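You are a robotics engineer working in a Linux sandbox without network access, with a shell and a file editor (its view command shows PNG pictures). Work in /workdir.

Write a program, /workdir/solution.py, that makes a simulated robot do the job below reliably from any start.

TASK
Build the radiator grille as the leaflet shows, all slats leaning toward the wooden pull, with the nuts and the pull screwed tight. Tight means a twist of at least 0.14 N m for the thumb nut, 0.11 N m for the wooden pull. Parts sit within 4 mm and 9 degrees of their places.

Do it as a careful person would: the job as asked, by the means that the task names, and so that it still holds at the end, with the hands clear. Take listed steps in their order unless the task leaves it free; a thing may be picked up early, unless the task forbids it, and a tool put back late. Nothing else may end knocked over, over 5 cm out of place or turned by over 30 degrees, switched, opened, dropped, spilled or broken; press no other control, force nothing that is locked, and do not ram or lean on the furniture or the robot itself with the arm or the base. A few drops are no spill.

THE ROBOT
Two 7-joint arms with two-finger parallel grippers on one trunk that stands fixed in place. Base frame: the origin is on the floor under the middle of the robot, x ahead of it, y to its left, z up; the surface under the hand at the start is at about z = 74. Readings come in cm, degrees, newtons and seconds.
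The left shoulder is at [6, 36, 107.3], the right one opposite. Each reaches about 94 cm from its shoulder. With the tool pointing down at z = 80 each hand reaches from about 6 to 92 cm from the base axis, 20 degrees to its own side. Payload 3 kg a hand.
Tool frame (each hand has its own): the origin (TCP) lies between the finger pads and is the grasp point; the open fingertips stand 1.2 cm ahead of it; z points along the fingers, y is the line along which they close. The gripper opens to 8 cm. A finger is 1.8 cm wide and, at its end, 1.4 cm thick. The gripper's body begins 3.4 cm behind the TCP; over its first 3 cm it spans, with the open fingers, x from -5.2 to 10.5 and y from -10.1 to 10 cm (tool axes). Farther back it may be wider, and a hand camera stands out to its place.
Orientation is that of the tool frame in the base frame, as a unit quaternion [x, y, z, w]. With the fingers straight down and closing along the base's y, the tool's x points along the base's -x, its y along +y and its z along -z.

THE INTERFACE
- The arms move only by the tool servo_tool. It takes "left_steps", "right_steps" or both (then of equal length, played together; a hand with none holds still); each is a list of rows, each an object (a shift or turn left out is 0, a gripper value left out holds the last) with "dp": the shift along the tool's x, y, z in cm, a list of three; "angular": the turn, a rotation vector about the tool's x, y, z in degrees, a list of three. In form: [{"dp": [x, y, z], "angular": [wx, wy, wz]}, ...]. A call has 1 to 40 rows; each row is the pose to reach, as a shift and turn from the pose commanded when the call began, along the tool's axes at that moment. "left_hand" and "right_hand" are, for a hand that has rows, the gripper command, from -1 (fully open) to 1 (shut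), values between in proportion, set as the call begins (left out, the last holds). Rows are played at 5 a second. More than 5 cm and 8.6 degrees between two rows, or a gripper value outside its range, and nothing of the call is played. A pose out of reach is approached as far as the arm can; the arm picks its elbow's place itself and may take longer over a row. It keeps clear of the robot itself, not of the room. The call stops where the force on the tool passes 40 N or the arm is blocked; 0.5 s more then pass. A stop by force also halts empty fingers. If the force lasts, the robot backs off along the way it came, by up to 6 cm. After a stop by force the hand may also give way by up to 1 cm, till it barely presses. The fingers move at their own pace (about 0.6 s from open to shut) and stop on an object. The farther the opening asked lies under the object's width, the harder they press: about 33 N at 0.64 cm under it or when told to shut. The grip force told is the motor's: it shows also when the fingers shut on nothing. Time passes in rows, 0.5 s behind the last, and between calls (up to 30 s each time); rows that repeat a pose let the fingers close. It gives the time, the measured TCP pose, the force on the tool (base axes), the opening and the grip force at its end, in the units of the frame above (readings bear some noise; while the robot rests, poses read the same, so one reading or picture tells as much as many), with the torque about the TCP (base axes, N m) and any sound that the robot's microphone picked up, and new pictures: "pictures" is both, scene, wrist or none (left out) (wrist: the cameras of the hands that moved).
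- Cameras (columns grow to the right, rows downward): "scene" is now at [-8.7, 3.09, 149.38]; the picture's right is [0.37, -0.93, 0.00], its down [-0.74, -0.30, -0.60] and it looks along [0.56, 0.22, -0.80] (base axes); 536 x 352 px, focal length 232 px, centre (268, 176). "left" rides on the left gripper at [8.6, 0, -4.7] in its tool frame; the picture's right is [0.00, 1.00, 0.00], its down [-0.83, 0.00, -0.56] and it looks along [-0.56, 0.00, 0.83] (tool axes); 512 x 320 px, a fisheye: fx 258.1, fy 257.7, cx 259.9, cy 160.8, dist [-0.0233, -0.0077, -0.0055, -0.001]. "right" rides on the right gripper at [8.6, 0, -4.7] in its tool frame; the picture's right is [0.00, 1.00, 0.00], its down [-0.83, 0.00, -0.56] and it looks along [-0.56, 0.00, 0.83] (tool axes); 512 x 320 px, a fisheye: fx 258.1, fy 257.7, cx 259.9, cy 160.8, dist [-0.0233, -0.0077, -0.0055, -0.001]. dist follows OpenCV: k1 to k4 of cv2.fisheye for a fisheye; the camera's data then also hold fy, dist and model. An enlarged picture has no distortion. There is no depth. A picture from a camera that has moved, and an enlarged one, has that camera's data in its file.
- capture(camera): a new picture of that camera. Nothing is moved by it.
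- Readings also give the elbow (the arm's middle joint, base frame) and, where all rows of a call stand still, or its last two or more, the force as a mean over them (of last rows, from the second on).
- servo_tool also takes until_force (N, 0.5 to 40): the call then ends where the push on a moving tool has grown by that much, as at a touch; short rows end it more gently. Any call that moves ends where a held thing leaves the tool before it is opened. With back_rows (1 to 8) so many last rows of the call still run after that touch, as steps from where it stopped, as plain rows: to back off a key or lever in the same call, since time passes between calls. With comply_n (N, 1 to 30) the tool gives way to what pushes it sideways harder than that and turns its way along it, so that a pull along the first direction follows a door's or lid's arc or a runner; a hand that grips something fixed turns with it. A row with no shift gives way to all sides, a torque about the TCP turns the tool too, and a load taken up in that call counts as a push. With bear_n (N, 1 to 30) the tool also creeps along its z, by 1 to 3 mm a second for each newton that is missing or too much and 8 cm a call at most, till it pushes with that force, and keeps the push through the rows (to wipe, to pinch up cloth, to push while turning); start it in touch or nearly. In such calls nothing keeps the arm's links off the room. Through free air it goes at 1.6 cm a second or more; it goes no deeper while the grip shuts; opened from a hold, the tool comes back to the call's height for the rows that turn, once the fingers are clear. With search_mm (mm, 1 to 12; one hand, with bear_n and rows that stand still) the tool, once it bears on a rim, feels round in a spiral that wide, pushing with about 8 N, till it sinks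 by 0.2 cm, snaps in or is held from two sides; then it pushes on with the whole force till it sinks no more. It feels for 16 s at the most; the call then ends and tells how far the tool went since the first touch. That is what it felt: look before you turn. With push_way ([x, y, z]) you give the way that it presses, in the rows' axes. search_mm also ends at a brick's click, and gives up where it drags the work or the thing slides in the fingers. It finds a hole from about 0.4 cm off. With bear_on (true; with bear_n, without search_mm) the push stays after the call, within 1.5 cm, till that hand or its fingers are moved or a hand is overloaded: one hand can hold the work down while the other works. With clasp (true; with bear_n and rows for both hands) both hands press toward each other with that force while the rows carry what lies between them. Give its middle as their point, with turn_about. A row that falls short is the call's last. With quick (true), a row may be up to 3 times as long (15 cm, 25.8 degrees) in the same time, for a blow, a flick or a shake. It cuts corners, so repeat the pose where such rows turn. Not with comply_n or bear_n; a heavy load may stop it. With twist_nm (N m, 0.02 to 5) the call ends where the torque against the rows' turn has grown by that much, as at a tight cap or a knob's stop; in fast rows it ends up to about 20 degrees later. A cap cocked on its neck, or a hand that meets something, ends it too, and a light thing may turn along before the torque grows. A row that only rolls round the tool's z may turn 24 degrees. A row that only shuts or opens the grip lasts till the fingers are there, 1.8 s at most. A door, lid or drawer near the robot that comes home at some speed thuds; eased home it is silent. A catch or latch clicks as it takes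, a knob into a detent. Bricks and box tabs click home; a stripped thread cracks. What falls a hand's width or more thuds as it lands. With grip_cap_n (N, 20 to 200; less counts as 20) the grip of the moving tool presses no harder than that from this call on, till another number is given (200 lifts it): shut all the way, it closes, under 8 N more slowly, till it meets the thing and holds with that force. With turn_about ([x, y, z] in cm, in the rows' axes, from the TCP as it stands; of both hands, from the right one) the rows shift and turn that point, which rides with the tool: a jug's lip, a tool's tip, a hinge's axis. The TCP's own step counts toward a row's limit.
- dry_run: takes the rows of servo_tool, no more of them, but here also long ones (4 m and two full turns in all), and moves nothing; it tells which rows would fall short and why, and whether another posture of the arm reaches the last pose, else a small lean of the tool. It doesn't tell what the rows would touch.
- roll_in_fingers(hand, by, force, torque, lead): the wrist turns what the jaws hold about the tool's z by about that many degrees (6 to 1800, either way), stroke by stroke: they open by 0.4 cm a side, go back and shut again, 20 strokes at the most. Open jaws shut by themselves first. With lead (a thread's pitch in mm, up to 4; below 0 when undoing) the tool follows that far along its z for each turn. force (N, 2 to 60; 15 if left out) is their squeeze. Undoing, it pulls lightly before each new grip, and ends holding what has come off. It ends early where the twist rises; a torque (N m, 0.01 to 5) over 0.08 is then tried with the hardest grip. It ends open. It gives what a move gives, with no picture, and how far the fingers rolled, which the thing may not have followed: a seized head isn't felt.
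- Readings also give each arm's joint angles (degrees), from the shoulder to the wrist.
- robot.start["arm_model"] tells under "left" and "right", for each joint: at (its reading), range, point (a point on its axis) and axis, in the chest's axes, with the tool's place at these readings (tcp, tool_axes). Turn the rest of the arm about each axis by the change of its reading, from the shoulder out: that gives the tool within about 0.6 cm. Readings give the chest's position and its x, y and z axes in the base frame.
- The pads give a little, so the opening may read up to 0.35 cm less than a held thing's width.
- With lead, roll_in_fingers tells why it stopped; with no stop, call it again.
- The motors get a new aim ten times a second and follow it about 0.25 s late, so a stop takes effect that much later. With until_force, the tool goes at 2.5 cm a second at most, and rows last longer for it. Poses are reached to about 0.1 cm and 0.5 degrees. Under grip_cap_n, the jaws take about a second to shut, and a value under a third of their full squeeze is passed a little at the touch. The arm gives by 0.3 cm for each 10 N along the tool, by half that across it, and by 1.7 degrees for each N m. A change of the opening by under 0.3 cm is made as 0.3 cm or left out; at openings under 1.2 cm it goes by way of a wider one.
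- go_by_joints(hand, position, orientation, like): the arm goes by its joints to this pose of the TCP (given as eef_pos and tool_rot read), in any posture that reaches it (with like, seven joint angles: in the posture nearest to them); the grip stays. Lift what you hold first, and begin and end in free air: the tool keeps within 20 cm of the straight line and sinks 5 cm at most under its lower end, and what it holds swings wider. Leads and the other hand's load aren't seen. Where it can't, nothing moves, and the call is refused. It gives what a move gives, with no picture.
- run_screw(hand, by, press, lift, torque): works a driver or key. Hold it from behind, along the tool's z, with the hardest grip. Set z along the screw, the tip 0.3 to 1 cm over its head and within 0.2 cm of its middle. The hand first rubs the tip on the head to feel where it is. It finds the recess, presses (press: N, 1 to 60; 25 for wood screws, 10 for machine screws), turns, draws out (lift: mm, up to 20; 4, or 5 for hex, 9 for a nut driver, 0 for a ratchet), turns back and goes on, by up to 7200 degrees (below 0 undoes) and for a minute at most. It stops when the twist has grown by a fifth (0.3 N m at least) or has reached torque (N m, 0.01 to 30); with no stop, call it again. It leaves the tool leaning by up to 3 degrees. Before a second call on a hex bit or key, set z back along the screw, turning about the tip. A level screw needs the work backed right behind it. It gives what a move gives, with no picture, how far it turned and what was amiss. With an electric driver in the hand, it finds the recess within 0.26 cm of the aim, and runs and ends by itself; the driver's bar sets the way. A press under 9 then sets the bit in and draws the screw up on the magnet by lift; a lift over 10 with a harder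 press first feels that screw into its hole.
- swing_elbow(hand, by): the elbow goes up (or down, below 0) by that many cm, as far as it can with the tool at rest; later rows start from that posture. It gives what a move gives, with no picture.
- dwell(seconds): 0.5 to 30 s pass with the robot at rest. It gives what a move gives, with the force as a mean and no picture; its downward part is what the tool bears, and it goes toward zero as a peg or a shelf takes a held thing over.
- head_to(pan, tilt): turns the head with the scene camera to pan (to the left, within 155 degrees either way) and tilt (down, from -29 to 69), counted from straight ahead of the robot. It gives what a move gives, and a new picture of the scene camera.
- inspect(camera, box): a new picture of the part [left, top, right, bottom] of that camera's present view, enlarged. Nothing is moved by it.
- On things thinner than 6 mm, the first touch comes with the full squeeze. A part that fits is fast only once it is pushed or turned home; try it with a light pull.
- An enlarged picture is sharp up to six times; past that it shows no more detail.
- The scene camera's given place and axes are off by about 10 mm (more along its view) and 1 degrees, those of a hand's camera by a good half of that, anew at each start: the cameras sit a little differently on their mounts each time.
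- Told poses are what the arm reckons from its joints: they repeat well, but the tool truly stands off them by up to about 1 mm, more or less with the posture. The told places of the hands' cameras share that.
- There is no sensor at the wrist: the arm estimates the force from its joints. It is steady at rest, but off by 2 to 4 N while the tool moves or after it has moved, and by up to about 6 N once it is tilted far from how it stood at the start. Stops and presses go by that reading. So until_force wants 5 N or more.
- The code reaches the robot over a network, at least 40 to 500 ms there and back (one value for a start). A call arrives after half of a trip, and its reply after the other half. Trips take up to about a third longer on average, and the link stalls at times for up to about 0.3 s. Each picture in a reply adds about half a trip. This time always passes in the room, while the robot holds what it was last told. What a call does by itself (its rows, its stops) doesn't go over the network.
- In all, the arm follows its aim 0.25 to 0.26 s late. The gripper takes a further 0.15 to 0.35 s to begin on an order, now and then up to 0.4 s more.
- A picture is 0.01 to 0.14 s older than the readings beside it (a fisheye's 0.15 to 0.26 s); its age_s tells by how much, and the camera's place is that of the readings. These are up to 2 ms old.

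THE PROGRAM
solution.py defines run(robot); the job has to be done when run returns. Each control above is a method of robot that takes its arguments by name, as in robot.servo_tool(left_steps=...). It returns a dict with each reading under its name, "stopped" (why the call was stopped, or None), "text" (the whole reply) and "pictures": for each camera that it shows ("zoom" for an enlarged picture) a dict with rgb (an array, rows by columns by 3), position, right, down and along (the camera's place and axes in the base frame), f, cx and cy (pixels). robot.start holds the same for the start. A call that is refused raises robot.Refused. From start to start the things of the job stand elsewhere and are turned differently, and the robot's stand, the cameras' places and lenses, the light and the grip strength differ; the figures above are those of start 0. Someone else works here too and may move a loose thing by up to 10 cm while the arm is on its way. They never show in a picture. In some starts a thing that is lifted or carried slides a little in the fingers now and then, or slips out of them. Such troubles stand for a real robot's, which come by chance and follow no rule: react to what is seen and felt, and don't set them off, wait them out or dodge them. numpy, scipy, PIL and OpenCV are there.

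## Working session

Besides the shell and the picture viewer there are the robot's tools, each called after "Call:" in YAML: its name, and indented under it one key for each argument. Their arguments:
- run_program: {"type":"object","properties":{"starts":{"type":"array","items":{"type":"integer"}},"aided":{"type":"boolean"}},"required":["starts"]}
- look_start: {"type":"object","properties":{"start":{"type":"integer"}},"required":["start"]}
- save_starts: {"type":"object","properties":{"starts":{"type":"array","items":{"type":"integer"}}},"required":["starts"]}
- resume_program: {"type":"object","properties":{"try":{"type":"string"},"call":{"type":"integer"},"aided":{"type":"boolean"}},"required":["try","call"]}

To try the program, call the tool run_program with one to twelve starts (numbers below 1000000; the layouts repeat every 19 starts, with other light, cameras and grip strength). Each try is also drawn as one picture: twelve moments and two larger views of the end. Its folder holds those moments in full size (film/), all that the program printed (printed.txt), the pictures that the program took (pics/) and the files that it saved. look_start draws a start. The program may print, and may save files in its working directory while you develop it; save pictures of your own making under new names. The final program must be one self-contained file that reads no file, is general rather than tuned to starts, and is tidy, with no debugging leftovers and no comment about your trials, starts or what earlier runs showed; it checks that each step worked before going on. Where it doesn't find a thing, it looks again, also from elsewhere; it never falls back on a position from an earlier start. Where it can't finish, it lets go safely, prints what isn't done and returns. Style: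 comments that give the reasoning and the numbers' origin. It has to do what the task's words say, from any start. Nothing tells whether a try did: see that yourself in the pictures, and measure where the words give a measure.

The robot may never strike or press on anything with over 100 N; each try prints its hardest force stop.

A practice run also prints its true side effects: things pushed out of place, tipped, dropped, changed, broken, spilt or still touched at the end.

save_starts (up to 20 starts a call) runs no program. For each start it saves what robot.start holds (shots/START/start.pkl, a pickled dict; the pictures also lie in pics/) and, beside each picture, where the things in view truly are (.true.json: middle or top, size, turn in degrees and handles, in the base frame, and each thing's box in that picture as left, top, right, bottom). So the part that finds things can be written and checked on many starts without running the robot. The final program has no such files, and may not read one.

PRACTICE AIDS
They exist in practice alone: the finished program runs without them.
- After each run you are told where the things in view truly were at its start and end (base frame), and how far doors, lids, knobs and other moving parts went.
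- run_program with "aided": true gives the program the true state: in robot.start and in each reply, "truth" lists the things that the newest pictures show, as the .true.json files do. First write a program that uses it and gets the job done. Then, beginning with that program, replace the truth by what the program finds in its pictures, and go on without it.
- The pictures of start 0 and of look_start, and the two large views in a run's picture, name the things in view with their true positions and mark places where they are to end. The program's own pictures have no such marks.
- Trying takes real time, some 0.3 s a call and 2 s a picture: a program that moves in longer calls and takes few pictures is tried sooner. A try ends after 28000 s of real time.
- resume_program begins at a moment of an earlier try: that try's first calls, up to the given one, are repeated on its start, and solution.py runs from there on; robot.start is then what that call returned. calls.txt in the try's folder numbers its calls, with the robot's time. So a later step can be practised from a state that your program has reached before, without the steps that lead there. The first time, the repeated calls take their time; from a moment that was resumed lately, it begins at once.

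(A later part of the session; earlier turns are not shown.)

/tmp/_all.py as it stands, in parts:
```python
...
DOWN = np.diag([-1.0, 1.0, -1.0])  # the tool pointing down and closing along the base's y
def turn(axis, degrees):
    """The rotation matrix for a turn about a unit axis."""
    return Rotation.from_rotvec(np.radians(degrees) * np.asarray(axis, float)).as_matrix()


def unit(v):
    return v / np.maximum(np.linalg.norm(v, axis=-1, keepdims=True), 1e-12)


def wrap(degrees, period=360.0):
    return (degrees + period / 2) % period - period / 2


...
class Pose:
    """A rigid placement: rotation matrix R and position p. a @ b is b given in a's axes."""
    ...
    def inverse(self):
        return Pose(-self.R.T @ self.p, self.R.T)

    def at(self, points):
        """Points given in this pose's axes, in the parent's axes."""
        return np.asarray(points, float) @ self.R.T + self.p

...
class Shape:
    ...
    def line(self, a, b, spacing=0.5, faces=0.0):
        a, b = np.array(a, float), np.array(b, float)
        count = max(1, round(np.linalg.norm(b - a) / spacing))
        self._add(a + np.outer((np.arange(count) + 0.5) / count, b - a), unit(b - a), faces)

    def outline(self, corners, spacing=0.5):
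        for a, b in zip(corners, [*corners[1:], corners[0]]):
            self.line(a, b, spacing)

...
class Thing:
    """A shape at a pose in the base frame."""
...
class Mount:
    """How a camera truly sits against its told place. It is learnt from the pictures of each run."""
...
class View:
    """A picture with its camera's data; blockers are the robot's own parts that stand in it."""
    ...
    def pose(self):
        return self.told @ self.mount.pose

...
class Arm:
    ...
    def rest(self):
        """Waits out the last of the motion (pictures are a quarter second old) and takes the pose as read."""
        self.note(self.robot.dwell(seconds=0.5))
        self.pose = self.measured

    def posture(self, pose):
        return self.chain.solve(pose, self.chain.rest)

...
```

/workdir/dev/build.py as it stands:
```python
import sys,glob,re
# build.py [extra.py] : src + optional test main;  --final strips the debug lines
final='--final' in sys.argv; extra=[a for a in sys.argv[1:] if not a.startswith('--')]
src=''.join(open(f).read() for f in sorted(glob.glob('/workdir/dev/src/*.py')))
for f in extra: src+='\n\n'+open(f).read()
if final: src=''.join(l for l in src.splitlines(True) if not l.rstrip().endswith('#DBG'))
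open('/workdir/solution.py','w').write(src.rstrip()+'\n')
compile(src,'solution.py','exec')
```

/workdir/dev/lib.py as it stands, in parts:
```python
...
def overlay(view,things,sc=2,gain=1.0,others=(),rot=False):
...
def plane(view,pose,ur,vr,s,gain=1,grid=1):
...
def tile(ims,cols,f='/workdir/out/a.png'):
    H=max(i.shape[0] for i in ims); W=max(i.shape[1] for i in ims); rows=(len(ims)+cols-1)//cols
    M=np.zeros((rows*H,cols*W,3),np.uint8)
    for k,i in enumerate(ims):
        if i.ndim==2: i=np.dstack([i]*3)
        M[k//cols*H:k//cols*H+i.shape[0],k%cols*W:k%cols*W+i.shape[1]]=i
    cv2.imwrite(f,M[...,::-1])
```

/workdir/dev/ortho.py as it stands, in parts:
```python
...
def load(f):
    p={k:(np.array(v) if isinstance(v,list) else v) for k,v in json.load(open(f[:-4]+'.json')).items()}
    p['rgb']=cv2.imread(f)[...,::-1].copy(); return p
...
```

View /workdir/runs/010_start3/film.png

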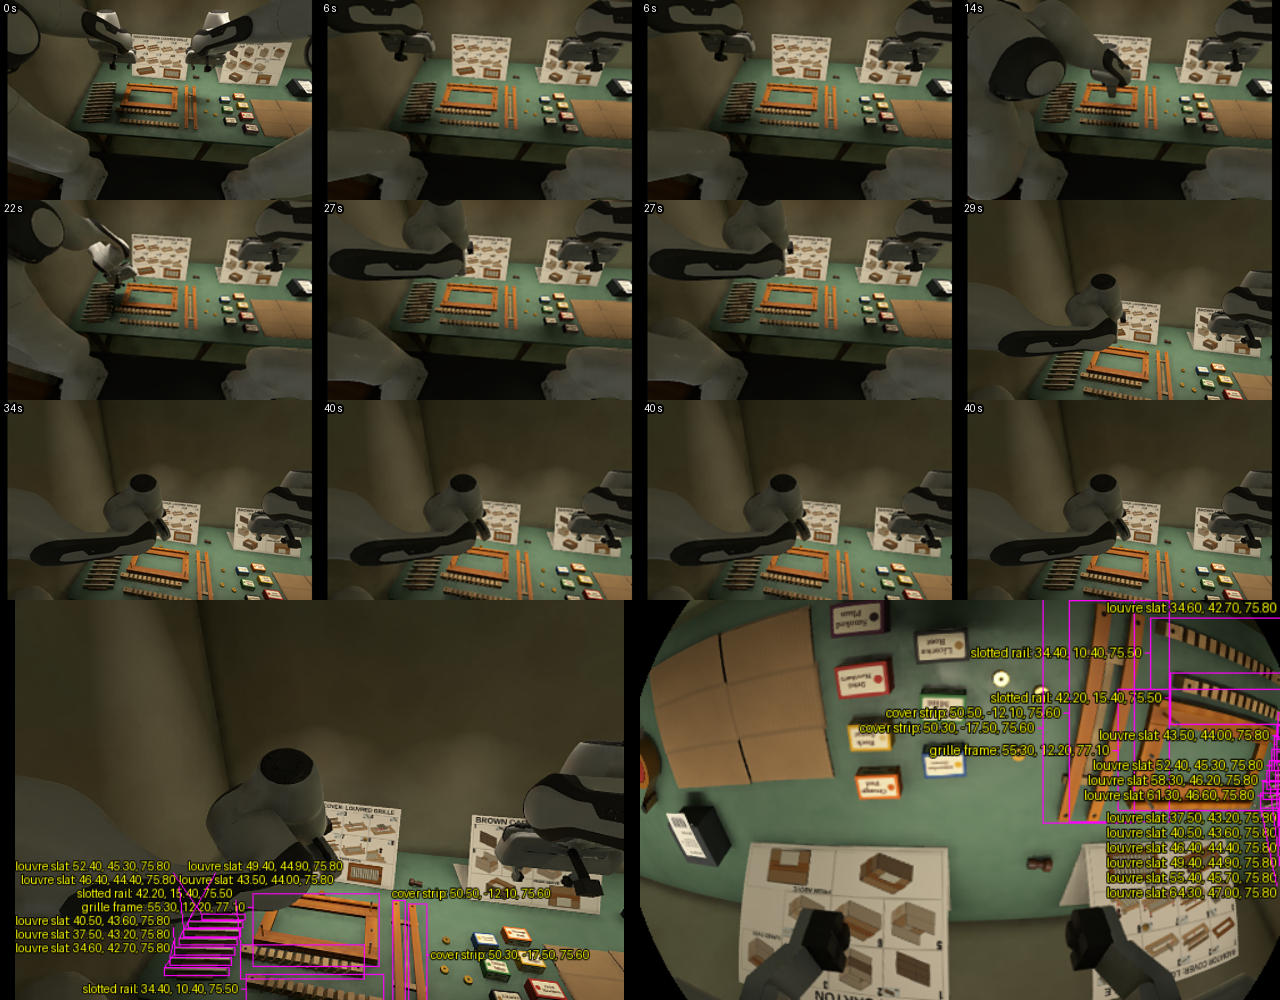

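```bash
cd /workdir; cat > /tmp/a.py <<'E'
import sys; sys.path.insert(0,'/workdir/dev')
from lib import *
ims=[cv2.imread(f'/workdir/runs/010_start3/pics/{n}.png')[...,::-1] for n in ('020_zoom','024_zoom','000_left','000_scene')]
ims=[(255*np.clip(i/255*1.6,0,1)**0.6).astype(np.uint8) for i in ims]
tile(ims,2)
E
python3 /tmp/a.py
```

```text
(no output)
```

View /workdir/out/a.png

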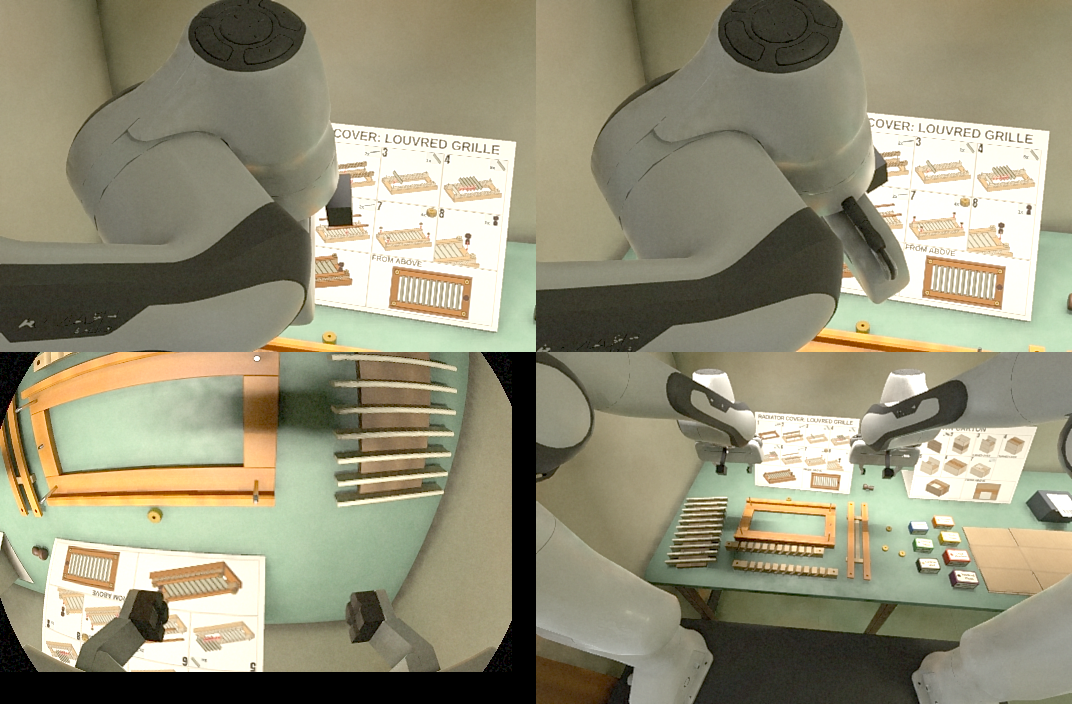

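```bash
cd /workdir; cat > dev/t2.py <<'E'
import pickle,time
np.set_printoptions(precision=2,suppress=True,linewidth=170)
def run(robot):
    L,R=Arm(robot,'left'),Arm(robot,'right')
    def tr(A,pose):
        q=A.posture(pose)
        r=robot.go_by_joints(hand=A.side, position=pose.p.tolist(), like=q.tolist(), orientation=Rotation.from_matrix(pose.R).as_quat().tolist())
        print(r['stopped'],'|',r['text'][:1500]); A.rest()
    tr(R,Pose((45,-36,112),DOWN))
    tr(L,Pose((55,25,88),turn(X,-30)@DOWN))
    tr(L,Pose((42,12,118),turn(Y,-35)@turn(Z,-90)@DOWN))
    out=[]
    tr(L,Pose((50,15,100),DOWN))
    tr(R,Pose((45,-20,100),turn(X,60)@turn(Z,90)@DOWN))
    out.append((robot.capture(camera='right')['pictures']['right'],L.pose.p,L.pose.R))
    tr(L,Pose((50,15,100),turn(Z,90)@DOWN))
    out.append((robot.capture(camera='right')['pictures']['right'],L.pose.p,L.pose.R))
    pickle.dump(out,open('grip.pkl','wb'))
E
python3 dev/build.py dev/t2.py
```

```text
(no output)
```

Call:
run_program:
  starts: [3]

```text
start 3: the program ran to its end; ended at 23 s after 14 calls; force stops 0; side effects: none; picture: runs/011_start3/film.png
truly, at the start (base frame, cm): grille frame middle [55.3, 12.2, 77.1], turned -91.0 degrees; slotted rail middle [34.4, 10.4, 75.5], turned -91.0 degrees; cover strip middle [50.5, -12.1, 75.6], turned -2.0 degrees; slotted rail middle [42.2, 15.4, 75.5], turned -90.0 degrees; cover strip middle [50.3, -17.5, 75.6], turned -2.0 degrees; louvre slat middle [34.6, 42.7, 75.8], turned 8.0 degrees; louvre slat middle [37.5, 43.2, 75.8], turned 8.0 degrees; louvre slat middle [40.5, 43.6, 75.8], turned 8.0 degrees; louvre slat middle [43.5, 44.0, 75.8], turned 8.0 degrees; louvre slat middle [46.4, 44.4, 75.8], turned 8.0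 degrees; louvre slat middle [49.4, 44.9, 75.8], turned 8.0 degrees; louvre slat middle [52.4, 45.3, 75.8], turned 8.0 degrees; louvre slat middle [55.4, 45.7, 75.8], turned 8.0 degrees; louvre slat middle [58.3, 46.2, 75.8], turned 8.0 degrees; louvre slat middle [61.3, 46.6, 75.8], turned 8.0 degrees; louvre slat middle [64.3, 47.0, 75.8], turned 8.0 degrees
truly, at the end (base frame, cm): grille frame middle [55.3, 12.2, 77.1], turned -91.0 degrees; slotted rail middle [34.4, 10.4, 75.5], turned -91.0 degrees; cover strip middle [50.5, -12.1, 75.6], turned -2.0 degrees; slotted rail middle [42.2, 15.4, 75.5], turned -90.0 degrees; cover strip middle [50.3, -17.5, 75.6], turned -2.0 degrees; louvre slat middle [34.6, 42.7, 75.8], turned 8.0 degrees; louvre slat middle [37.5, 43.2, 75.8], turned 8.0 degrees; louvre slat middle [40.5, 43.6, 75.8], turned 8.0 degrees; louvre slat middle [43.5, 44.0, 75.8], turned 8.0 degrees; louvre slat middle [46.4, 44.4, 75.8], turned 8.0 degrees; louvre slat middle [49.4, 44.9, 75.8], turned 8.0 degrees; louvre slat middle [52.4, 45.3, 75.8], turned 8.0 degrees; louvre slat middle [55.4, 45.7, 75.8], turned 8.0 degrees; louvre slat middle [58.3, 46.2, 75.8], turned 8.0 degrees; louvre slat middle [61.3, 46.6, 75.8], turned 8.0 degrees; louvre slat middle [64.3, 47.0, 75.8], turned 8.0 degrees
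n, tilt: [5.5, 50.6]
stops so far: 1
stopped (left hand): the arm was blocked (forearm on something outside); the commanded pose is now the measured one
None | clock: 12.1
left_eef_pos: [50.03, 15.04, 100.0]
left_tool_rot: [0.0, 1.0, 0.001, -0.001]
left_contact_force: [-2.3, -1.1, 2.6]
left_moment: [-0.23, -0.3, -0.01]
left_grip_width: 7.99
left_gripper_force: 0.0
left_joint angles: [24.0, -4.9, 1.5, 135.6, 0.1, 49.4, 25.3]
left_elbow: [10.9, 33.61, 139.5]
right_eef_pos: [44.99, -35.99, 112.02]
right_tool_rot: [0.0, 1.0, 0.0, 0.002]
right_contact_force: [0.6, 0.6, -1.1]
right_moment: [-0.08, -0.04, 0.03]
right_grip_width: 7.99
right_gripper_force: 0.1
right_joint angles: [0.8, -30.0, -0.6, 141.1, -0.3, 68.8, 0.4]
right_elbow: [-2.7, -36.19, 138.8]
the left forearm leant on something, up to 12 N
chest position: [0.0, -0.02, 107.3]
chest axes: [[1.0, -0.0001, 0.0001], [0.0001, 1.0, 0.0], [-0.0001, 0.0, 1.0]]
head pan, tilt: [5.5, 50.6]
stops so far: 1
None | clock: 17.2
left_eef_pos: [50.01, 15.04, 100.01]
left_tool_rot: [0.002, 1.0, 0.001, 0.0]
left_contact_force: [-2.4, -1.5, 1.7]
left_moment: [0.02, -0.33, 0.04]
left_grip_width: 7.99
left_gripper_force: 0.1
left_joint angles: [24.0, -5.0, 1.5, 135.7, 0.1, 49.4, 25.2]
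left_elbow: [10.9, 33.61, 139.5]
right_eef_pos: [44.96, -19.98, 99.99]
right_tool_rot: [-0.612, 0.613, 0.352, 0.353]
right_contact_force: [1.2, 1.1, 3.5]
right_moment: [-0.35, 0.14, 0.17]
right_grip_width: 7.99
right_gripper_force: 0.0
right_joint angles: [5.4, -11.5, -3.1, 151.6, 70.8, 65.4, -135.2]
right_elbow: [7.8, -36.29, 139.89]
chest position: [0.0, -0.02, 107.3]
chest axes: [[1.0, 0.0, 0.0], [0.0, 1.0, 0.0], [0.0, 0.0, 1.0]]
head pan, tilt: [5.5, 50.6]
stops so far: 1
None | clock: 21.5
left_eef_pos: [49.97, 15.02, 100.03]
left_tool_rot: [0.709, -0.705, -0.001, 0.001]
left_contact_force: [-1.8, 0.3, 1.5]
left_moment: [-0.21, -0.15, -0.12]
left_grip_width: 7.99
left_gripper_force: 0.2
left_joint angles: [1.8, -5.5, 23.5, 135.7, 2.9, 49.5, 113.7]
left_elbow: [10.42, 32.61, 139.49]
right_eef_pos: [44.95, -19.99, 100.0]
right_tool_rot: [-0.612, 0.614, 0.352, 0.354]
right_contact_force: [1.8, 1.4, 2.9]
right_moment: [-0.31, 0.19, 0.11]
right_grip_width: 7.99
right_gripper_force: 0.0
right_joint angles: [5.4, -11.5, -3.1, 151.6, 70.7, 65.4, -135.1]
right_elbow: [7.8, -36.29, 139.89]
chest position: [-0.01, -0.01, 107.3]
chest axes: [[1.0, 0.0, 0.0001], [0.0, 1.0, -0.0001], [-0.0001, 0.0001, 1.0]]
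head pan, tilt: [5.5, 50.6]
stops so far: 1
```

```bash
cd /workdir; grep -n -i -E "stop|leant|blocked|left_elbow|left_joint" runs/011_start3/printed.txt | head -30; cat > /tmp/a.py <<'E'
import sys; sys.path.insert(0,'/workdir/dev')
from lib import *
D=pickle.load(open('/workdir/runs/011_start3/grip.pkl','rb'))
ims=[]
for p,P,R in D:
    v=View(p,Mount(1,1)); s=Shape()
    for z in (-3.4,-6.4):
        s.outline([(-5.2,-10.1,z),(10.5,-10.1,z),(10.5,10.1,z),(-5.2,10.1,z)],0.5)
    s.line((0,0,1.2),(0,0,-12))
    ims.append(overlay(v,[Thing('h',s,Pose(P,R))],2,1.6))
tile(ims,1)
E
python3 /tmp/a.py
```

```text
8:left_joint angles: [5.7, 1.2, 2.5, 130.8, -0.1, 48.0, 8.3]
9:left_elbow: [14.79, 34.7, 138.69]
28:left_joint angles: [4.6, 11.9, 2.2, 135.9, 49.7, 40.0, -34.4]
29:left_elbow: [20.5, 34.49, 136.5]
41:stopped (left hand): the arm was blocked (forearm on something outside); the commanded pose is now the measured one | clock: 8.6
48:left_joint angles: [33.5, -31.5, 1.8, 146.1, -19.2, 44.8, -34.9]
49:left_elbow: [-2.11, 41.02, 138.6]
58:the left forearm leant on something, up to 61 N
62:stops so far: 1
63:stopped (left hand): the arm was blocked (forearm on something outside); the commanded pose is now the measured one
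71:left_joint angles: [24.0, -4.9, 1.5, 135.6, 0.1, 49.4, 25.3]
72:left_elbow: [10.9, 33.61, 139.5]
81:the left forearm leant on something, up to 12 N
85:stops so far: 1
93:left_joint angles: [24.0, -5.0, 1.5, 135.7, 0.1, 49.4, 25.2]
94:left_elbow: [10.9, 33.61, 139.5]
106:stops so far: 1
114:left_joint angles: [1.8, -5.5, 23.5, 135.7, 2.9, 49.5, 113.7]
115:left_elbow: [10.42, 32.61, 139.49]
127:stops so far: 1
```

View /workdir/out/a.png

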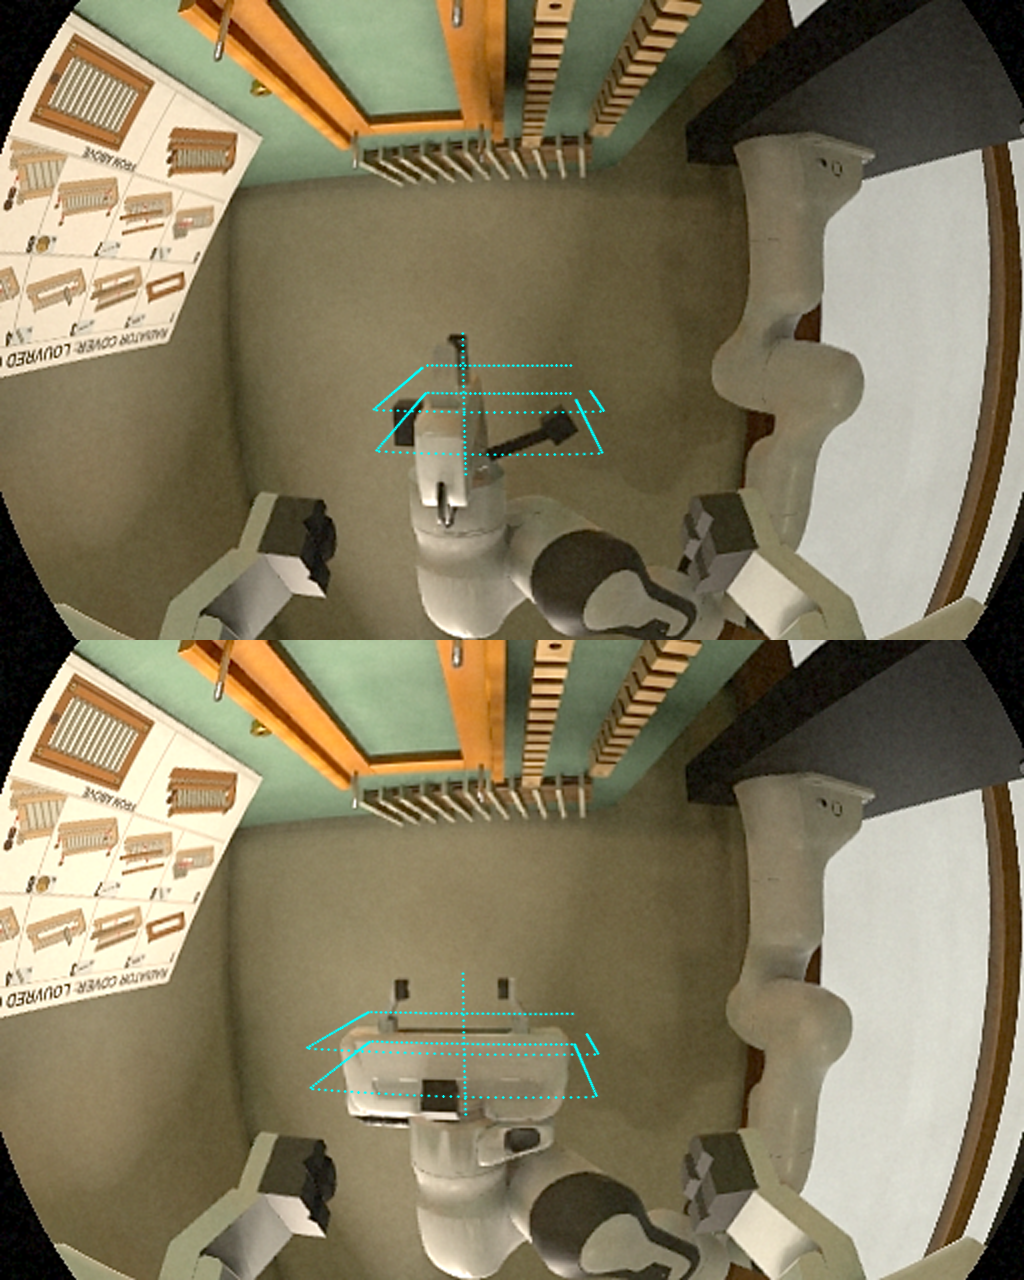

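```bash
cd /workdir; cat > dev/t2.py <<'E'
import pickle,time
def run(robot):
    out=[]
    for pan,tilt in ((95,25),(55,30)):
        out.append(robot.head_to(pan=pan,tilt=tilt)['pictures']['scene'])
    pickle.dump(out,open('room.pkl','wb'))
E
python3 dev/build.py dev/t2.py
```

```text
(no output)
```

Call:
run_program:
  starts: [3,8,0,5]

```text
start 3: the program ran to its end; ended at 4 s after 2 calls; force stops 0; side effects: none; picture: runs/012_start3/film.png
truly, at the start (base frame, cm): grille frame middle [55.3, 12.2, 77.1], turned -91.0 degrees; slotted rail middle [34.4, 10.4, 75.5], turned -91.0 degrees; cover strip middle [50.5, -12.1, 75.6], turned -2.0 degrees; slotted rail middle [42.2, 15.4, 75.5], turned -90.0 degrees; cover strip middle [50.3, -17.5, 75.6], turned -2.0 degrees; louvre slat middle [34.6, 42.7, 75.8], turned 8.0 degrees; louvre slat middle [37.5, 43.2, 75.8], turned 8.0 degrees; louvre slat middle [40.5, 43.6, 75.8], turned 8.0 degrees; louvre slat middle [43.5, 44.0, 75.8], turned 8.0 degrees; louvre slat middle [46.4, 44.4, 75.8], turned 8.0 degrees; louvre slat middle [49.4, 44.9, 75.8], turned 8.0 degrees; louvre slat middle [52.4, 45.3, 75.8], turned 8.0 degrees; louvre slat middle [55.4, 45.7, 75.8], turned 8.0 degrees; louvre slat middle [58.3, 46.2, 75.8], turned 8.0 degrees; louvre slat middle [61.3, 46.6, 75.8], turned 8.0 degrees; louvre slat middle [64.3, 47.0, 75.8], turned 8.0 degrees
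truly, at the end (base frame, cm): grille frame middle [55.3, 12.2, 77.1], turned -91.0 degrees; slotted rail middle [34.4, 10.4, 75.5], turned -91.0 degrees; cover strip middle [50.5, -12.1, 75.6], turned -2.0 degrees; slotted rail middle [42.2, 15.4, 75.5], turned -90.0 degrees; cover strip middle [50.3, -17.5, 75.6], turned -2.0 degrees; louvre slat middle [34.6, 42.7, 75.8], turned 8.0 degrees; louvre slat middle [37.5, 43.2, 75.8], turned 8.0 degrees; louvre slat middle [40.5, 43.6, 75.8], turned 8.0 degrees; louvre slat middle [43.5, 44.0, 75.8], turned 8.0 degrees; louvre slat middle [46.4, 44.4, 75.8], turned 8.0 degrees; louvre slat middle [49.4, 44.9, 75.8], turned 8.0 degrees; louvre slat middle [52.4, 45.3, 75.8], turned 8.0 degrees; louvre slat middle [55.4, 45.7, 75.8], turned 8.0 degrees; louvre slat middle [58.3, 46.2, 75.8], turned 8.0 degrees; louvre slat middle [61.3, 46.6, 75.8], turned 8.0 degrees; louvre slat middle [64.3, 47.0, 75.8], turned 8.0 degrees

start 8: the program ran to its end; ended at 4 s after 2 calls; force stops 0; side effects: none; picture: runs/012_start8/film.png
truly, at the start (base frame, cm): grille frame middle [53.8, 10.0, 77.1], turned -88.0 degrees; slotted rail middle [26.9, 14.0, 75.5], turned -89.0 degrees; cover strip middle [42.8, -13.2, 75.6], turned 3.0 degrees; slotted rail middle [35.6, 10.9, 75.5], turned -87.0 degrees; cover strip middle [43.1, -18.6, 75.6], turned 3.0 degrees; louvre slat middle [27.0, 46.8, 75.8], turned -12.0 degrees; louvre slat middle [30.0, 46.2, 75.8], turned -12.0 degrees; louvre slat middle [32.9, 45.6, 75.8], turned -12.0 degrees; louvre slat middle [35.8, 44.9, 75.8], turned -12.0 degrees; louvre slat middle [38.8, 44.3, 75.8], turned -12.0 degrees; louvre slat middle [41.7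, 43.7, 75.8], turned -12.0 degrees; louvre slat middle [44.6, 43.0, 75.8], turned -12.0 degrees; louvre slat middle [47.6, 42.4, 75.8], turned -12.0 degrees; louvre slat middle [50.5, 41.7, 75.8], turned -12.0 degrees; louvre slat middle [53.4, 41.1, 75.8], turned -12.0 degrees; louvre slat middle [56.4, 40.5, 75.8], turned -12.0 degrees
truly, at the end (base frame, cm): grille frame middle [53.8, 10.0, 77.1], turned -88.0 degrees; slotted rail middle [26.9, 14.0, 75.5], turned -89.0 degrees; cover strip middle [42.8, -13.2, 75.6], turned 3.0 degrees; slotted rail middle [35.6, 10.9, 75.5], turned -87.0 degrees; cover strip middle [43.1, -18.6, 75.6], turned 3.0 degrees; louvre slat middle [27.0, 46.8, 75.8], turned -12.0 degrees; louvre slat middle [30.0, 46.2, 75.8], turned -12.0 degrees; louvre slat middle [32.9, 45.6, 75.8], turned -12.0 degrees; louvre slat middle [35.8, 44.9, 75.8], turned -12.0 degrees; louvre slat middle [38.8, 44.3, 75.8], turned -12.0 degrees; louvre slat middle [41.7, 43.7, 75.8], turned -12.0 degrees; louvre slat middle [44.6, 43.0, 75.8], turned -12.0 degrees; louvre slat middle [47.6, 42.4, 75.8], turned -12.0 degrees; louvre slat middle [50.5, 41.7, 75.8], turned -12.0 degrees; louvre slat middle [53.4, 41.1, 75.8], turned -12.0 degrees; louvre slat middle [56.4, 40.5, 75.8], turned -12.0 degrees

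start 0: the program ran to its end; ended at 4 s after 2 calls; force stops 0; side effects: none; picture: runs/012_start0/film.png
truly, at the start (base frame, cm): grille frame middle [53.7, 25.5, 77.1], turned -97.0 degrees; slotted rail middle [32.1, 30.2, 75.5], turned -86.0 degrees; cover strip middle [49.5, 2.2, 75.6], turned 0.0 degrees; slotted rail middle [37.9, 26.8, 75.5], turned -90.0 degrees; cover strip middle [49.5, -3.2, 75.6], turned 0.0 degrees; louvre slat middle [35.1, 60.9, 75.8], turned -7.0 degrees; louvre slat middle [38.0, 60.5, 75.8], turned -7.0 degrees; louvre slat middle [41.0, 60.1, 75.8], turned -7.0 degrees; louvre slat middle [44.0, 59.8, 75.8], turned -7.0 degrees; louvre slat middle [47.0, 59.4, 75.8], turned -7.0 degrees; louvre slat middle [50.0, 59.0, 75.8], turned -7.0 degrees; louvre slat middle [52.9, 58.7, 75.8], turned -7.0 degrees; louvre slat middle [55.9, 58.3, 75.8], turned -7.0 degrees; louvre slat middle [58.9, 57.9, 75.8], turned -7.0 degrees; louvre slat middle [61.9, 57.6, 75.8], turned -7.0 degrees; louvre slat middle [64.8, 57.2, 75.8], turned -7.0 degrees
truly, at the end (base frame, cm): grille frame middle [53.7, 25.5, 77.1], turned -97.0 degrees; slotted rail middle [32.1, 30.2, 75.5], turned -86.0 degrees; cover strip middle [49.5, 2.2, 75.6], turned 0.0 degrees; slotted rail middle [37.9, 26.8, 75.5], turned -90.0 degrees; cover strip middle [49.5, -3.2, 75.6], turned 0.0 degrees; louvre slat middle [35.1, 60.9, 75.8], turned -7.0 degrees; louvre slat middle [38.0, 60.5, 75.8], turned -7.0 degrees; louvre slat middle [41.0, 60.1, 75.8], turned -7.0 degrees; louvre slat middle [44.0, 59.8, 75.8], turned -7.0 degrees; louvre slat middle [47.0, 59.4, 75.8], turned -7.0 degrees; louvre slat middle [50.0, 59.0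, 75.8], turned -7.0 degrees; louvre slat middle [52.9, 58.7, 75.8], turned -7.0 degrees; louvre slat middle [55.9, 58.3, 75.8], turned -7.0 degrees; louvre slat middle [58.9, 57.9, 75.8], turned -7.0 degrees; louvre slat middle [61.9, 57.6, 75.8], turned -7.0 degrees; louvre slat middle [64.8, 57.2, 75.8], turned -7.0 degrees

start 5: the program ran to its end; ended at 4 s after 2 calls; force stops 0; side effects: none; picture: runs/012_start5/film.png
truly, at the start (base frame, cm): grille frame middle [57.5, 11.4, 77.1], turned 99.0 degrees; slotted rail middle [33.0, 15.9, 75.5], turned -82.0 degrees; cover strip middle [49.6, -12.3, 75.6], turned 1.0 degrees; slotted rail middle [39.8, 9.7, 75.5], turned -89.0 degrees; cover strip middle [49.7, -17.7, 75.6], turned 1.0 degrees; louvre slat middle [37.9, 45.2, 75.8], turned -8.0 degrees; louvre slat middle [40.9, 44.8, 75.8], turned -8.0 degrees; louvre slat middle [43.8, 44.4, 75.8], turned -8.0 degrees; louvre slat middle [46.8, 44.0, 75.8], turned -8.0 degrees; louvre slat middle [49.8, 43.6, 75.8], turned -8.0 degrees; louvre slat middle [52.8, 43.2, 75.8], turned -8.0 degrees; louvre slat middle [55.7, 42.8, 75.8], turned -8.0 degrees; louvre slat middle [58.7, 42.4, 75.8], turned -8.0 degrees; louvre slat middle [61.7, 42.0, 75.8], turned -8.0 degrees; louvre slat middle [64.7, 41.6, 75.8], turned -8.0 degrees; louvre slat middle [67.6, 41.2, 75.8], turned -8.0 degrees
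truly, at the end (base frame, cm): grille frame middle [57.5, 11.4, 77.1], turned 99.0 degrees; slotted rail middle [33.0, 15.9, 75.5], turned -82.0 degrees; cover strip middle [49.6, -12.3, 75.6], turned 1.0 degrees; slotted rail middle [39.8, 9.7, 75.5], turned -89.0 degrees; cover strip middle [49.7, -17.7, 75.6], turned 1.0 degrees; louvre slat middle [37.9, 45.2, 75.8], turned -8.0 degrees; louvre slat middle [40.9, 44.8, 75.8], turned -8.0 degrees; louvre slat middle [43.8, 44.4, 75.8], turned -8.0 degrees; louvre slat middle [46.8, 44.0, 75.8], turned -8.0 degrees; louvre slat middle [49.8, 43.6, 75.8], turned -8.0 degrees; louvre slat middle [52.8, 43.2, 75.8], turned -8.0 degrees; louvre slat middle [55.7, 42.8, 75.8], turned -8.0 degrees; louvre slat middle [58.7, 42.4, 75.8], turned -8.0 degrees; louvre slat middle [61.7, 42.0, 75.8], turned -8.0 degrees; louvre slat middle [64.7, 41.6, 75.8], turned -8.0 degrees; louvre slat middle [67.6, 41.2, 75.8], turned -8.0 degrees
```

```bash
cd /workdir; cat > /tmp/a.py <<'E'
import sys; sys.path.insert(0,'/workdir/dev')
from lib import *
ims=[]
for s in (3,8,0,5):
    D=pickle.load(open(f'/workdir/runs/012_start{s}/room.pkl','rb'))
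    for p in D:
        ims.append((255*np.clip(p['rgb']/255*1.3,0,1)**0.6).astype(np.uint8))
    print(D[0]['position'],D[1]['position'])
tile(ims,2)
E
python3 /tmp/a.py
```

```text
[-17.3   10.54 154.11] [-10.47   8.49 153.21]
[-17.31  10.54 154.14] [-10.48   8.49 153.22]
[-17.34  10.54 154.13] [-10.47   8.48 153.21]
[-17.33  10.54 154.13] [-10.48   8.49 153.21]
```

View /workdir/out/a.png

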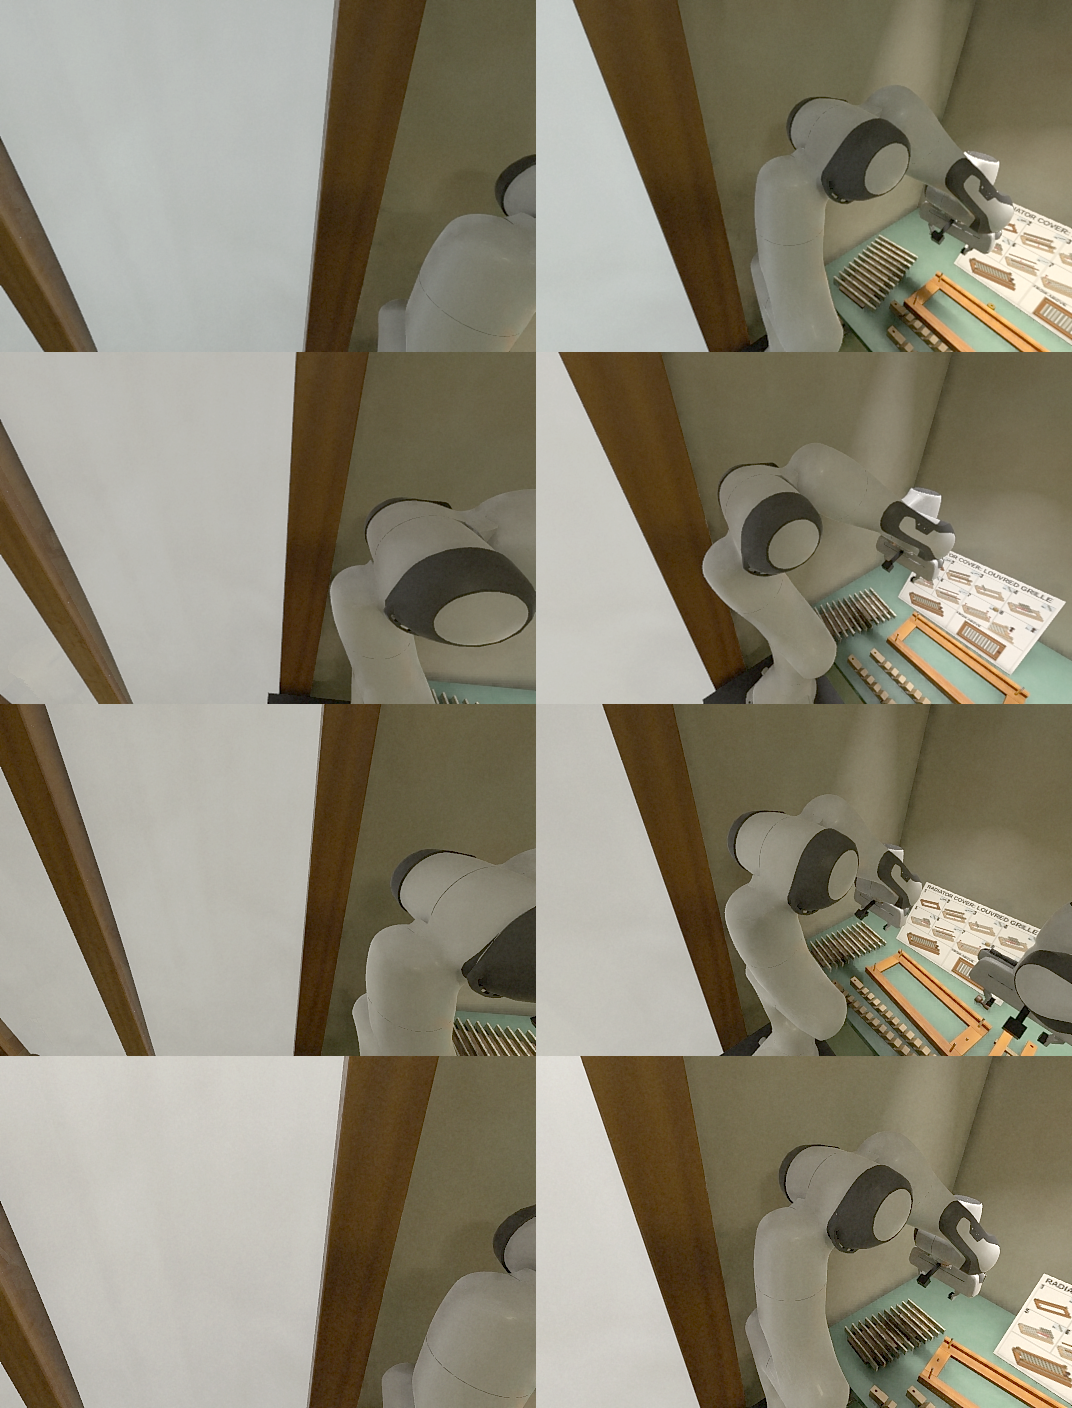

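```bash
cd /workdir; cat > dev/src/30_arm.py <<'E'

# ----------------------------------------------------------------------------------------------
# Kinematics. The robot keeps its arms off itself but not off the room, so postures are chosen here.
# ----------------------------------------------------------------------------------------------

def spins(axis, degrees):
    """Rotation matrices about one axis for an array of angles."""
    K, angles = np.cross(np.eye(3), axis), np.radians(degrees)[..., None, None]
    return np.eye(3) + np.sin(angles) * K + (1 - np.cos(angles)) * (K @ K)


def apply(R, v):
    return np.einsum("...ij,...j->...i", R, v)


def angle_about(axis, a, b):
    """The turn about an axis that carries a round to b."""
    return np.degrees(np.arctan2(np.cross(a, b) @ axis, (a * b).sum(-1) - (a @ axis) * (b @ axis)))


def two_turns(outer, inner, a, b, branch):
    """The turns about two axes at right angles that carry a to b; NaN where there are none."""
    on_outer, on_inner = b @ outer, a @ inner
    across = branch * np.sqrt((b * b).sum(-1) - on_outer ** 2 - on_inner ** 2)
    between = np.outer(on_outer, outer) + np.outer(on_inner, inner) + np.outer(across, np.cross(outer, inner))
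    return angle_about(outer, between, b), angle_about(inner, a, between)


class Chain:
    """An arm's joints, from robot.start["arm_model"]."""

    # Balls that cover the hand, in the tool's axes: fingers, both ends of the body, camera, flange.
    HAND = np.array([(0, 3, -1.5, 3.5), (0, -3, -1.5, 3.5), (-1, 6.5, -7, 5), (-1, -6.5, -7, 5),
                     (8.6, 0, -5.5, 2.7), (0, 0, -13, 6)])
    RADII = np.r_[7, 7, 6.5, 6.5, 6.5, 6.5, 5, 5, 6, 5.5, 5.5, HAND[:, 3]]

    def __init__(self, start, side):
        model, chest = start["arm_model"][side], np.array(start["chest position"])
        self.rest, self.limits = np.array(model["at"], float), np.array(model["range"], float)
        self.points, self.axes = model["point"] + chest, unit(np.array(model["axis"], float))
        self.tool = Pose(model["tcp"] + chest, Rotation.from_matrix(np.transpose(model["tool_axes"])).as_matrix())
        self.inward = -1 if side == "left" else 1

    def forward(self, joints):
        """For rows of joint angles: the tool's position and rotation, and the balls that cover the arm."""
        R, p, points, axes = np.tile(np.eye(3), (len(joints), 1, 1)), np.zeros((len(joints), 3)), [], []
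        for point, axis, angles in zip(self.points, self.axes, (joints - self.rest).T):
            points.append(R @ point + p)
            axes.append(R @ axis)
            R = R @ spins(axis, angles)
            p = points[-1] - R @ point
        p, R = R @ self.tool.p + p, R @ self.tool.R
        shoulder, upper, elbow, wrist, last = points[1], points[2], points[3], points[4], points[6]
        back = axes[4] * np.sign(((elbow - wrist) * axes[4]).sum(1, keepdims=True))
        bulge = wrist + 8 * self.inward * axes[5]  # the forearm passes the wrist on the robot's side
        balls = [(shoulder + upper) / 2, upper, elbow + 6 * axes[3], elbow - 6 * axes[3], wrist + 36 * back,
                 wrist + 25 * back, bulge + 12 * back, bulge, wrist, last, last - 5 * R[:, :, 2],
                 *(p + R @ ball for ball in self.HAND[:, :3])]
        return p, R, np.stack(balls, 1)

    @np.errstate(invalid="ignore")
    def postures(self, pose, margin=5):
        """All postures for a pose. With the last joint sampled, the other six follow in closed form."""
        axes, shoulder, elbow, wrist = self.axes, self.points[0], self.points[3], self.points[4]
        grids = np.meshgrid(np.arange(*self.limits[6], 2.0), (-1, 1), (-1, 1), (-1, 1))
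        last, bend, wrist_branch, shoulder_branch = (grid.ravel() for grid in grids)
        whole, undo = pose @ self.tool.inverse(), spins(axes[6], self.rest[6] - last)
        R = whole.R @ undo  # what the first six joints have to do together
        reach = whole.at(undo @ (wrist - self.points[6]) + self.points[6]) - shoulder
        lower, upper = wrist - elbow, shoulder - elbow
        cosine = (lower @ lower + upper @ upper - (reach ** 2).sum(1)) / 2 / np.sqrt((lower @ lower) * (upper @ upper))
        q4 = angle_about(axes[3], lower, upper) + bend * np.degrees(np.arccos(cosine))
        q5, q6 = two_turns(axes[4], axes[5], -apply(R.transpose(0, 2, 1), reach), spins(axes[3], -q4) @ upper - lower,
                           wrist_branch)
        R = R @ spins(axes[5], -q6) @ spins(axes[4], -q5) @ spins(axes[3], -q4)
        q1, q2 = two_turns(axes[0], axes[1], axes[2], R @ axes[2], shoulder_branch)
        q3 = angle_about(axes[2], axes[3], spins(axes[1], -q2) @ spins(axes[0], -q1) @ R @ axes[3])
        middle = self.limits.mean(1)
        joints = wrap(np.c_[q1, q2, q3, q4, q5, q6, last - self.rest[6]] + self.rest - middle) + middle
        return joints[self.margins(joints).min(1) > margin]

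    def margins(self, joints):
        return np.minimum(joints - self.limits[:, 0], self.limits[:, 1] - joints)
E
cat > /tmp/a.py <<'E'
import sys,time; sys.path.insert(0,'/workdir/dev')
from lib import *
st=pickle.load(open('/workdir/shots/3/start.pkl','rb'))
for side in ('left','right'):
  C=Chain(st,side); sg=1 if side=='left' else -1
  for pose in (Pose((50.2,10.2*sg,88),turn(Z,-82*sg)@DOWN),Pose((27,46.8*sg,77),turn(Z,78*sg)@DOWN),Pose((55,25*sg,88),turn(X,-30)@DOWN)):
    t=time.time(); Q=C.postures(pose); dt=time.time()-t
    p,R,B=C.forward(Q)
    print(side,len(Q),'%.1f ms'%(dt*1e3),np.abs(p-pose.p).max(),np.abs(R-pose.R).max())
    print(Q[np.argsort(np.abs(Q[:,2])+np.abs(Q[:,4]))[:2]])
print(Chain(st,'left').forward(np.array([[33.5,-31.5,1.8,146.1,-19.2,44.8,-34.9]]))[2][0]+Chain.RADII[:,None]*Y)
E
python3 /tmp/a.py
```

```text
left 84 2.4 ms 0.006490348451368533 9.43689570931383e-16
[[ 27.472  11.992   2.704 135.213  -1.036  32.817 -51.   ]
 [ 35.02   12.019  -4.639 135.21    1.779  32.826 -53.   ]]
left 78 2.1 ms 0.00689597940633746 9.992007221626409e-16
[[ -7.144  13.54    1.238 166.42  101.072  -0.3   -29.   ]
 [  1.499  13.463  -6.73  166.914  99.961   1.582 -27.   ]]
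left 100 2.0 ms 0.006869907348161064 1.491420144849027e-15
[[  8.328  11.948  -1.544 135.784  50.662  40.396 -35.   ]
 [ -5.187  12.117  12.062 136.18   47.44   38.465 -33.   ]]
right 84 2.2 ms 0.008786571360960949 9.992007221626409e-16
[[ 27.592  12.015   2.63  135.172  -1.01   32.832 -51.   ]
 [ 35.123  12.045  -4.697 135.167   1.805  32.843 -53.   ]]
right 77 2.1 ms 0.01249096357395274 1.1507373712579611e-15
[[ -6.814  13.541   1.016 166.422 101.159  -0.239 -29.   ]
 [  1.77   13.471  -6.895 166.915 100.044   1.63  -27.   ]]
right 87 2.0 ms 0.008666198445524742 1.212933193643774e-15
[[ 18.155  15.952   2.126 128.176 -36.561  53.374  47.   ]
 [ 27.983  16.022  -7.878 128.482 -33.571  51.964  45.   ]]
[[ -0.886  47.536 120.769]
 [ -7.771  52.091 134.239]
 [  1.389  52.41  138.648]
 [ -5.499  42.586 138.45 ]
 [  2.488  44.187 145.046]
 [ 10.72   38.506 140.467]
 [ 15.237  24.77  132.539]
 [ 24.218  18.573 127.544]
 [ 29.429  25.096 130.06 ]
 [ 39.59   18.124 123.217]
 [ 37.376  18.171 127.7  ]
 [ 46.012  16.506 116.905]
 [ 40.691  15.592 114.286]
 [ 46.812  17.603 123.439]
 [ 35.285  15.623 117.765]
 [ 40.441  23.786 118.529]
 [ 38.259  18.658 125.905]]
```

```bash
cd /workdir; cat > /tmp/a.py <<'E'
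import sys,time; sys.path.insert(0,'/workdir/dev')
from lib import *
D=pickle.load(open('/workdir/runs/012_start3/room.pkl','rb')); G=pickle.load(open('/workdir/runs/011_start3/grip.pkl','rb'))
ims=[]
for p in (D[0],D[1],G[0][0]):
    v=View(p,Mount(1,1))
    ims.append(plane(v,Pose((0,58,0),np.array([[1,0,0],[0,0,-1],[0,1,0.]])),(-35,45),(65,150),5,1.6,5))
tile(ims,3)
E
python3 /tmp/a.py
```

```text
(no output)
```

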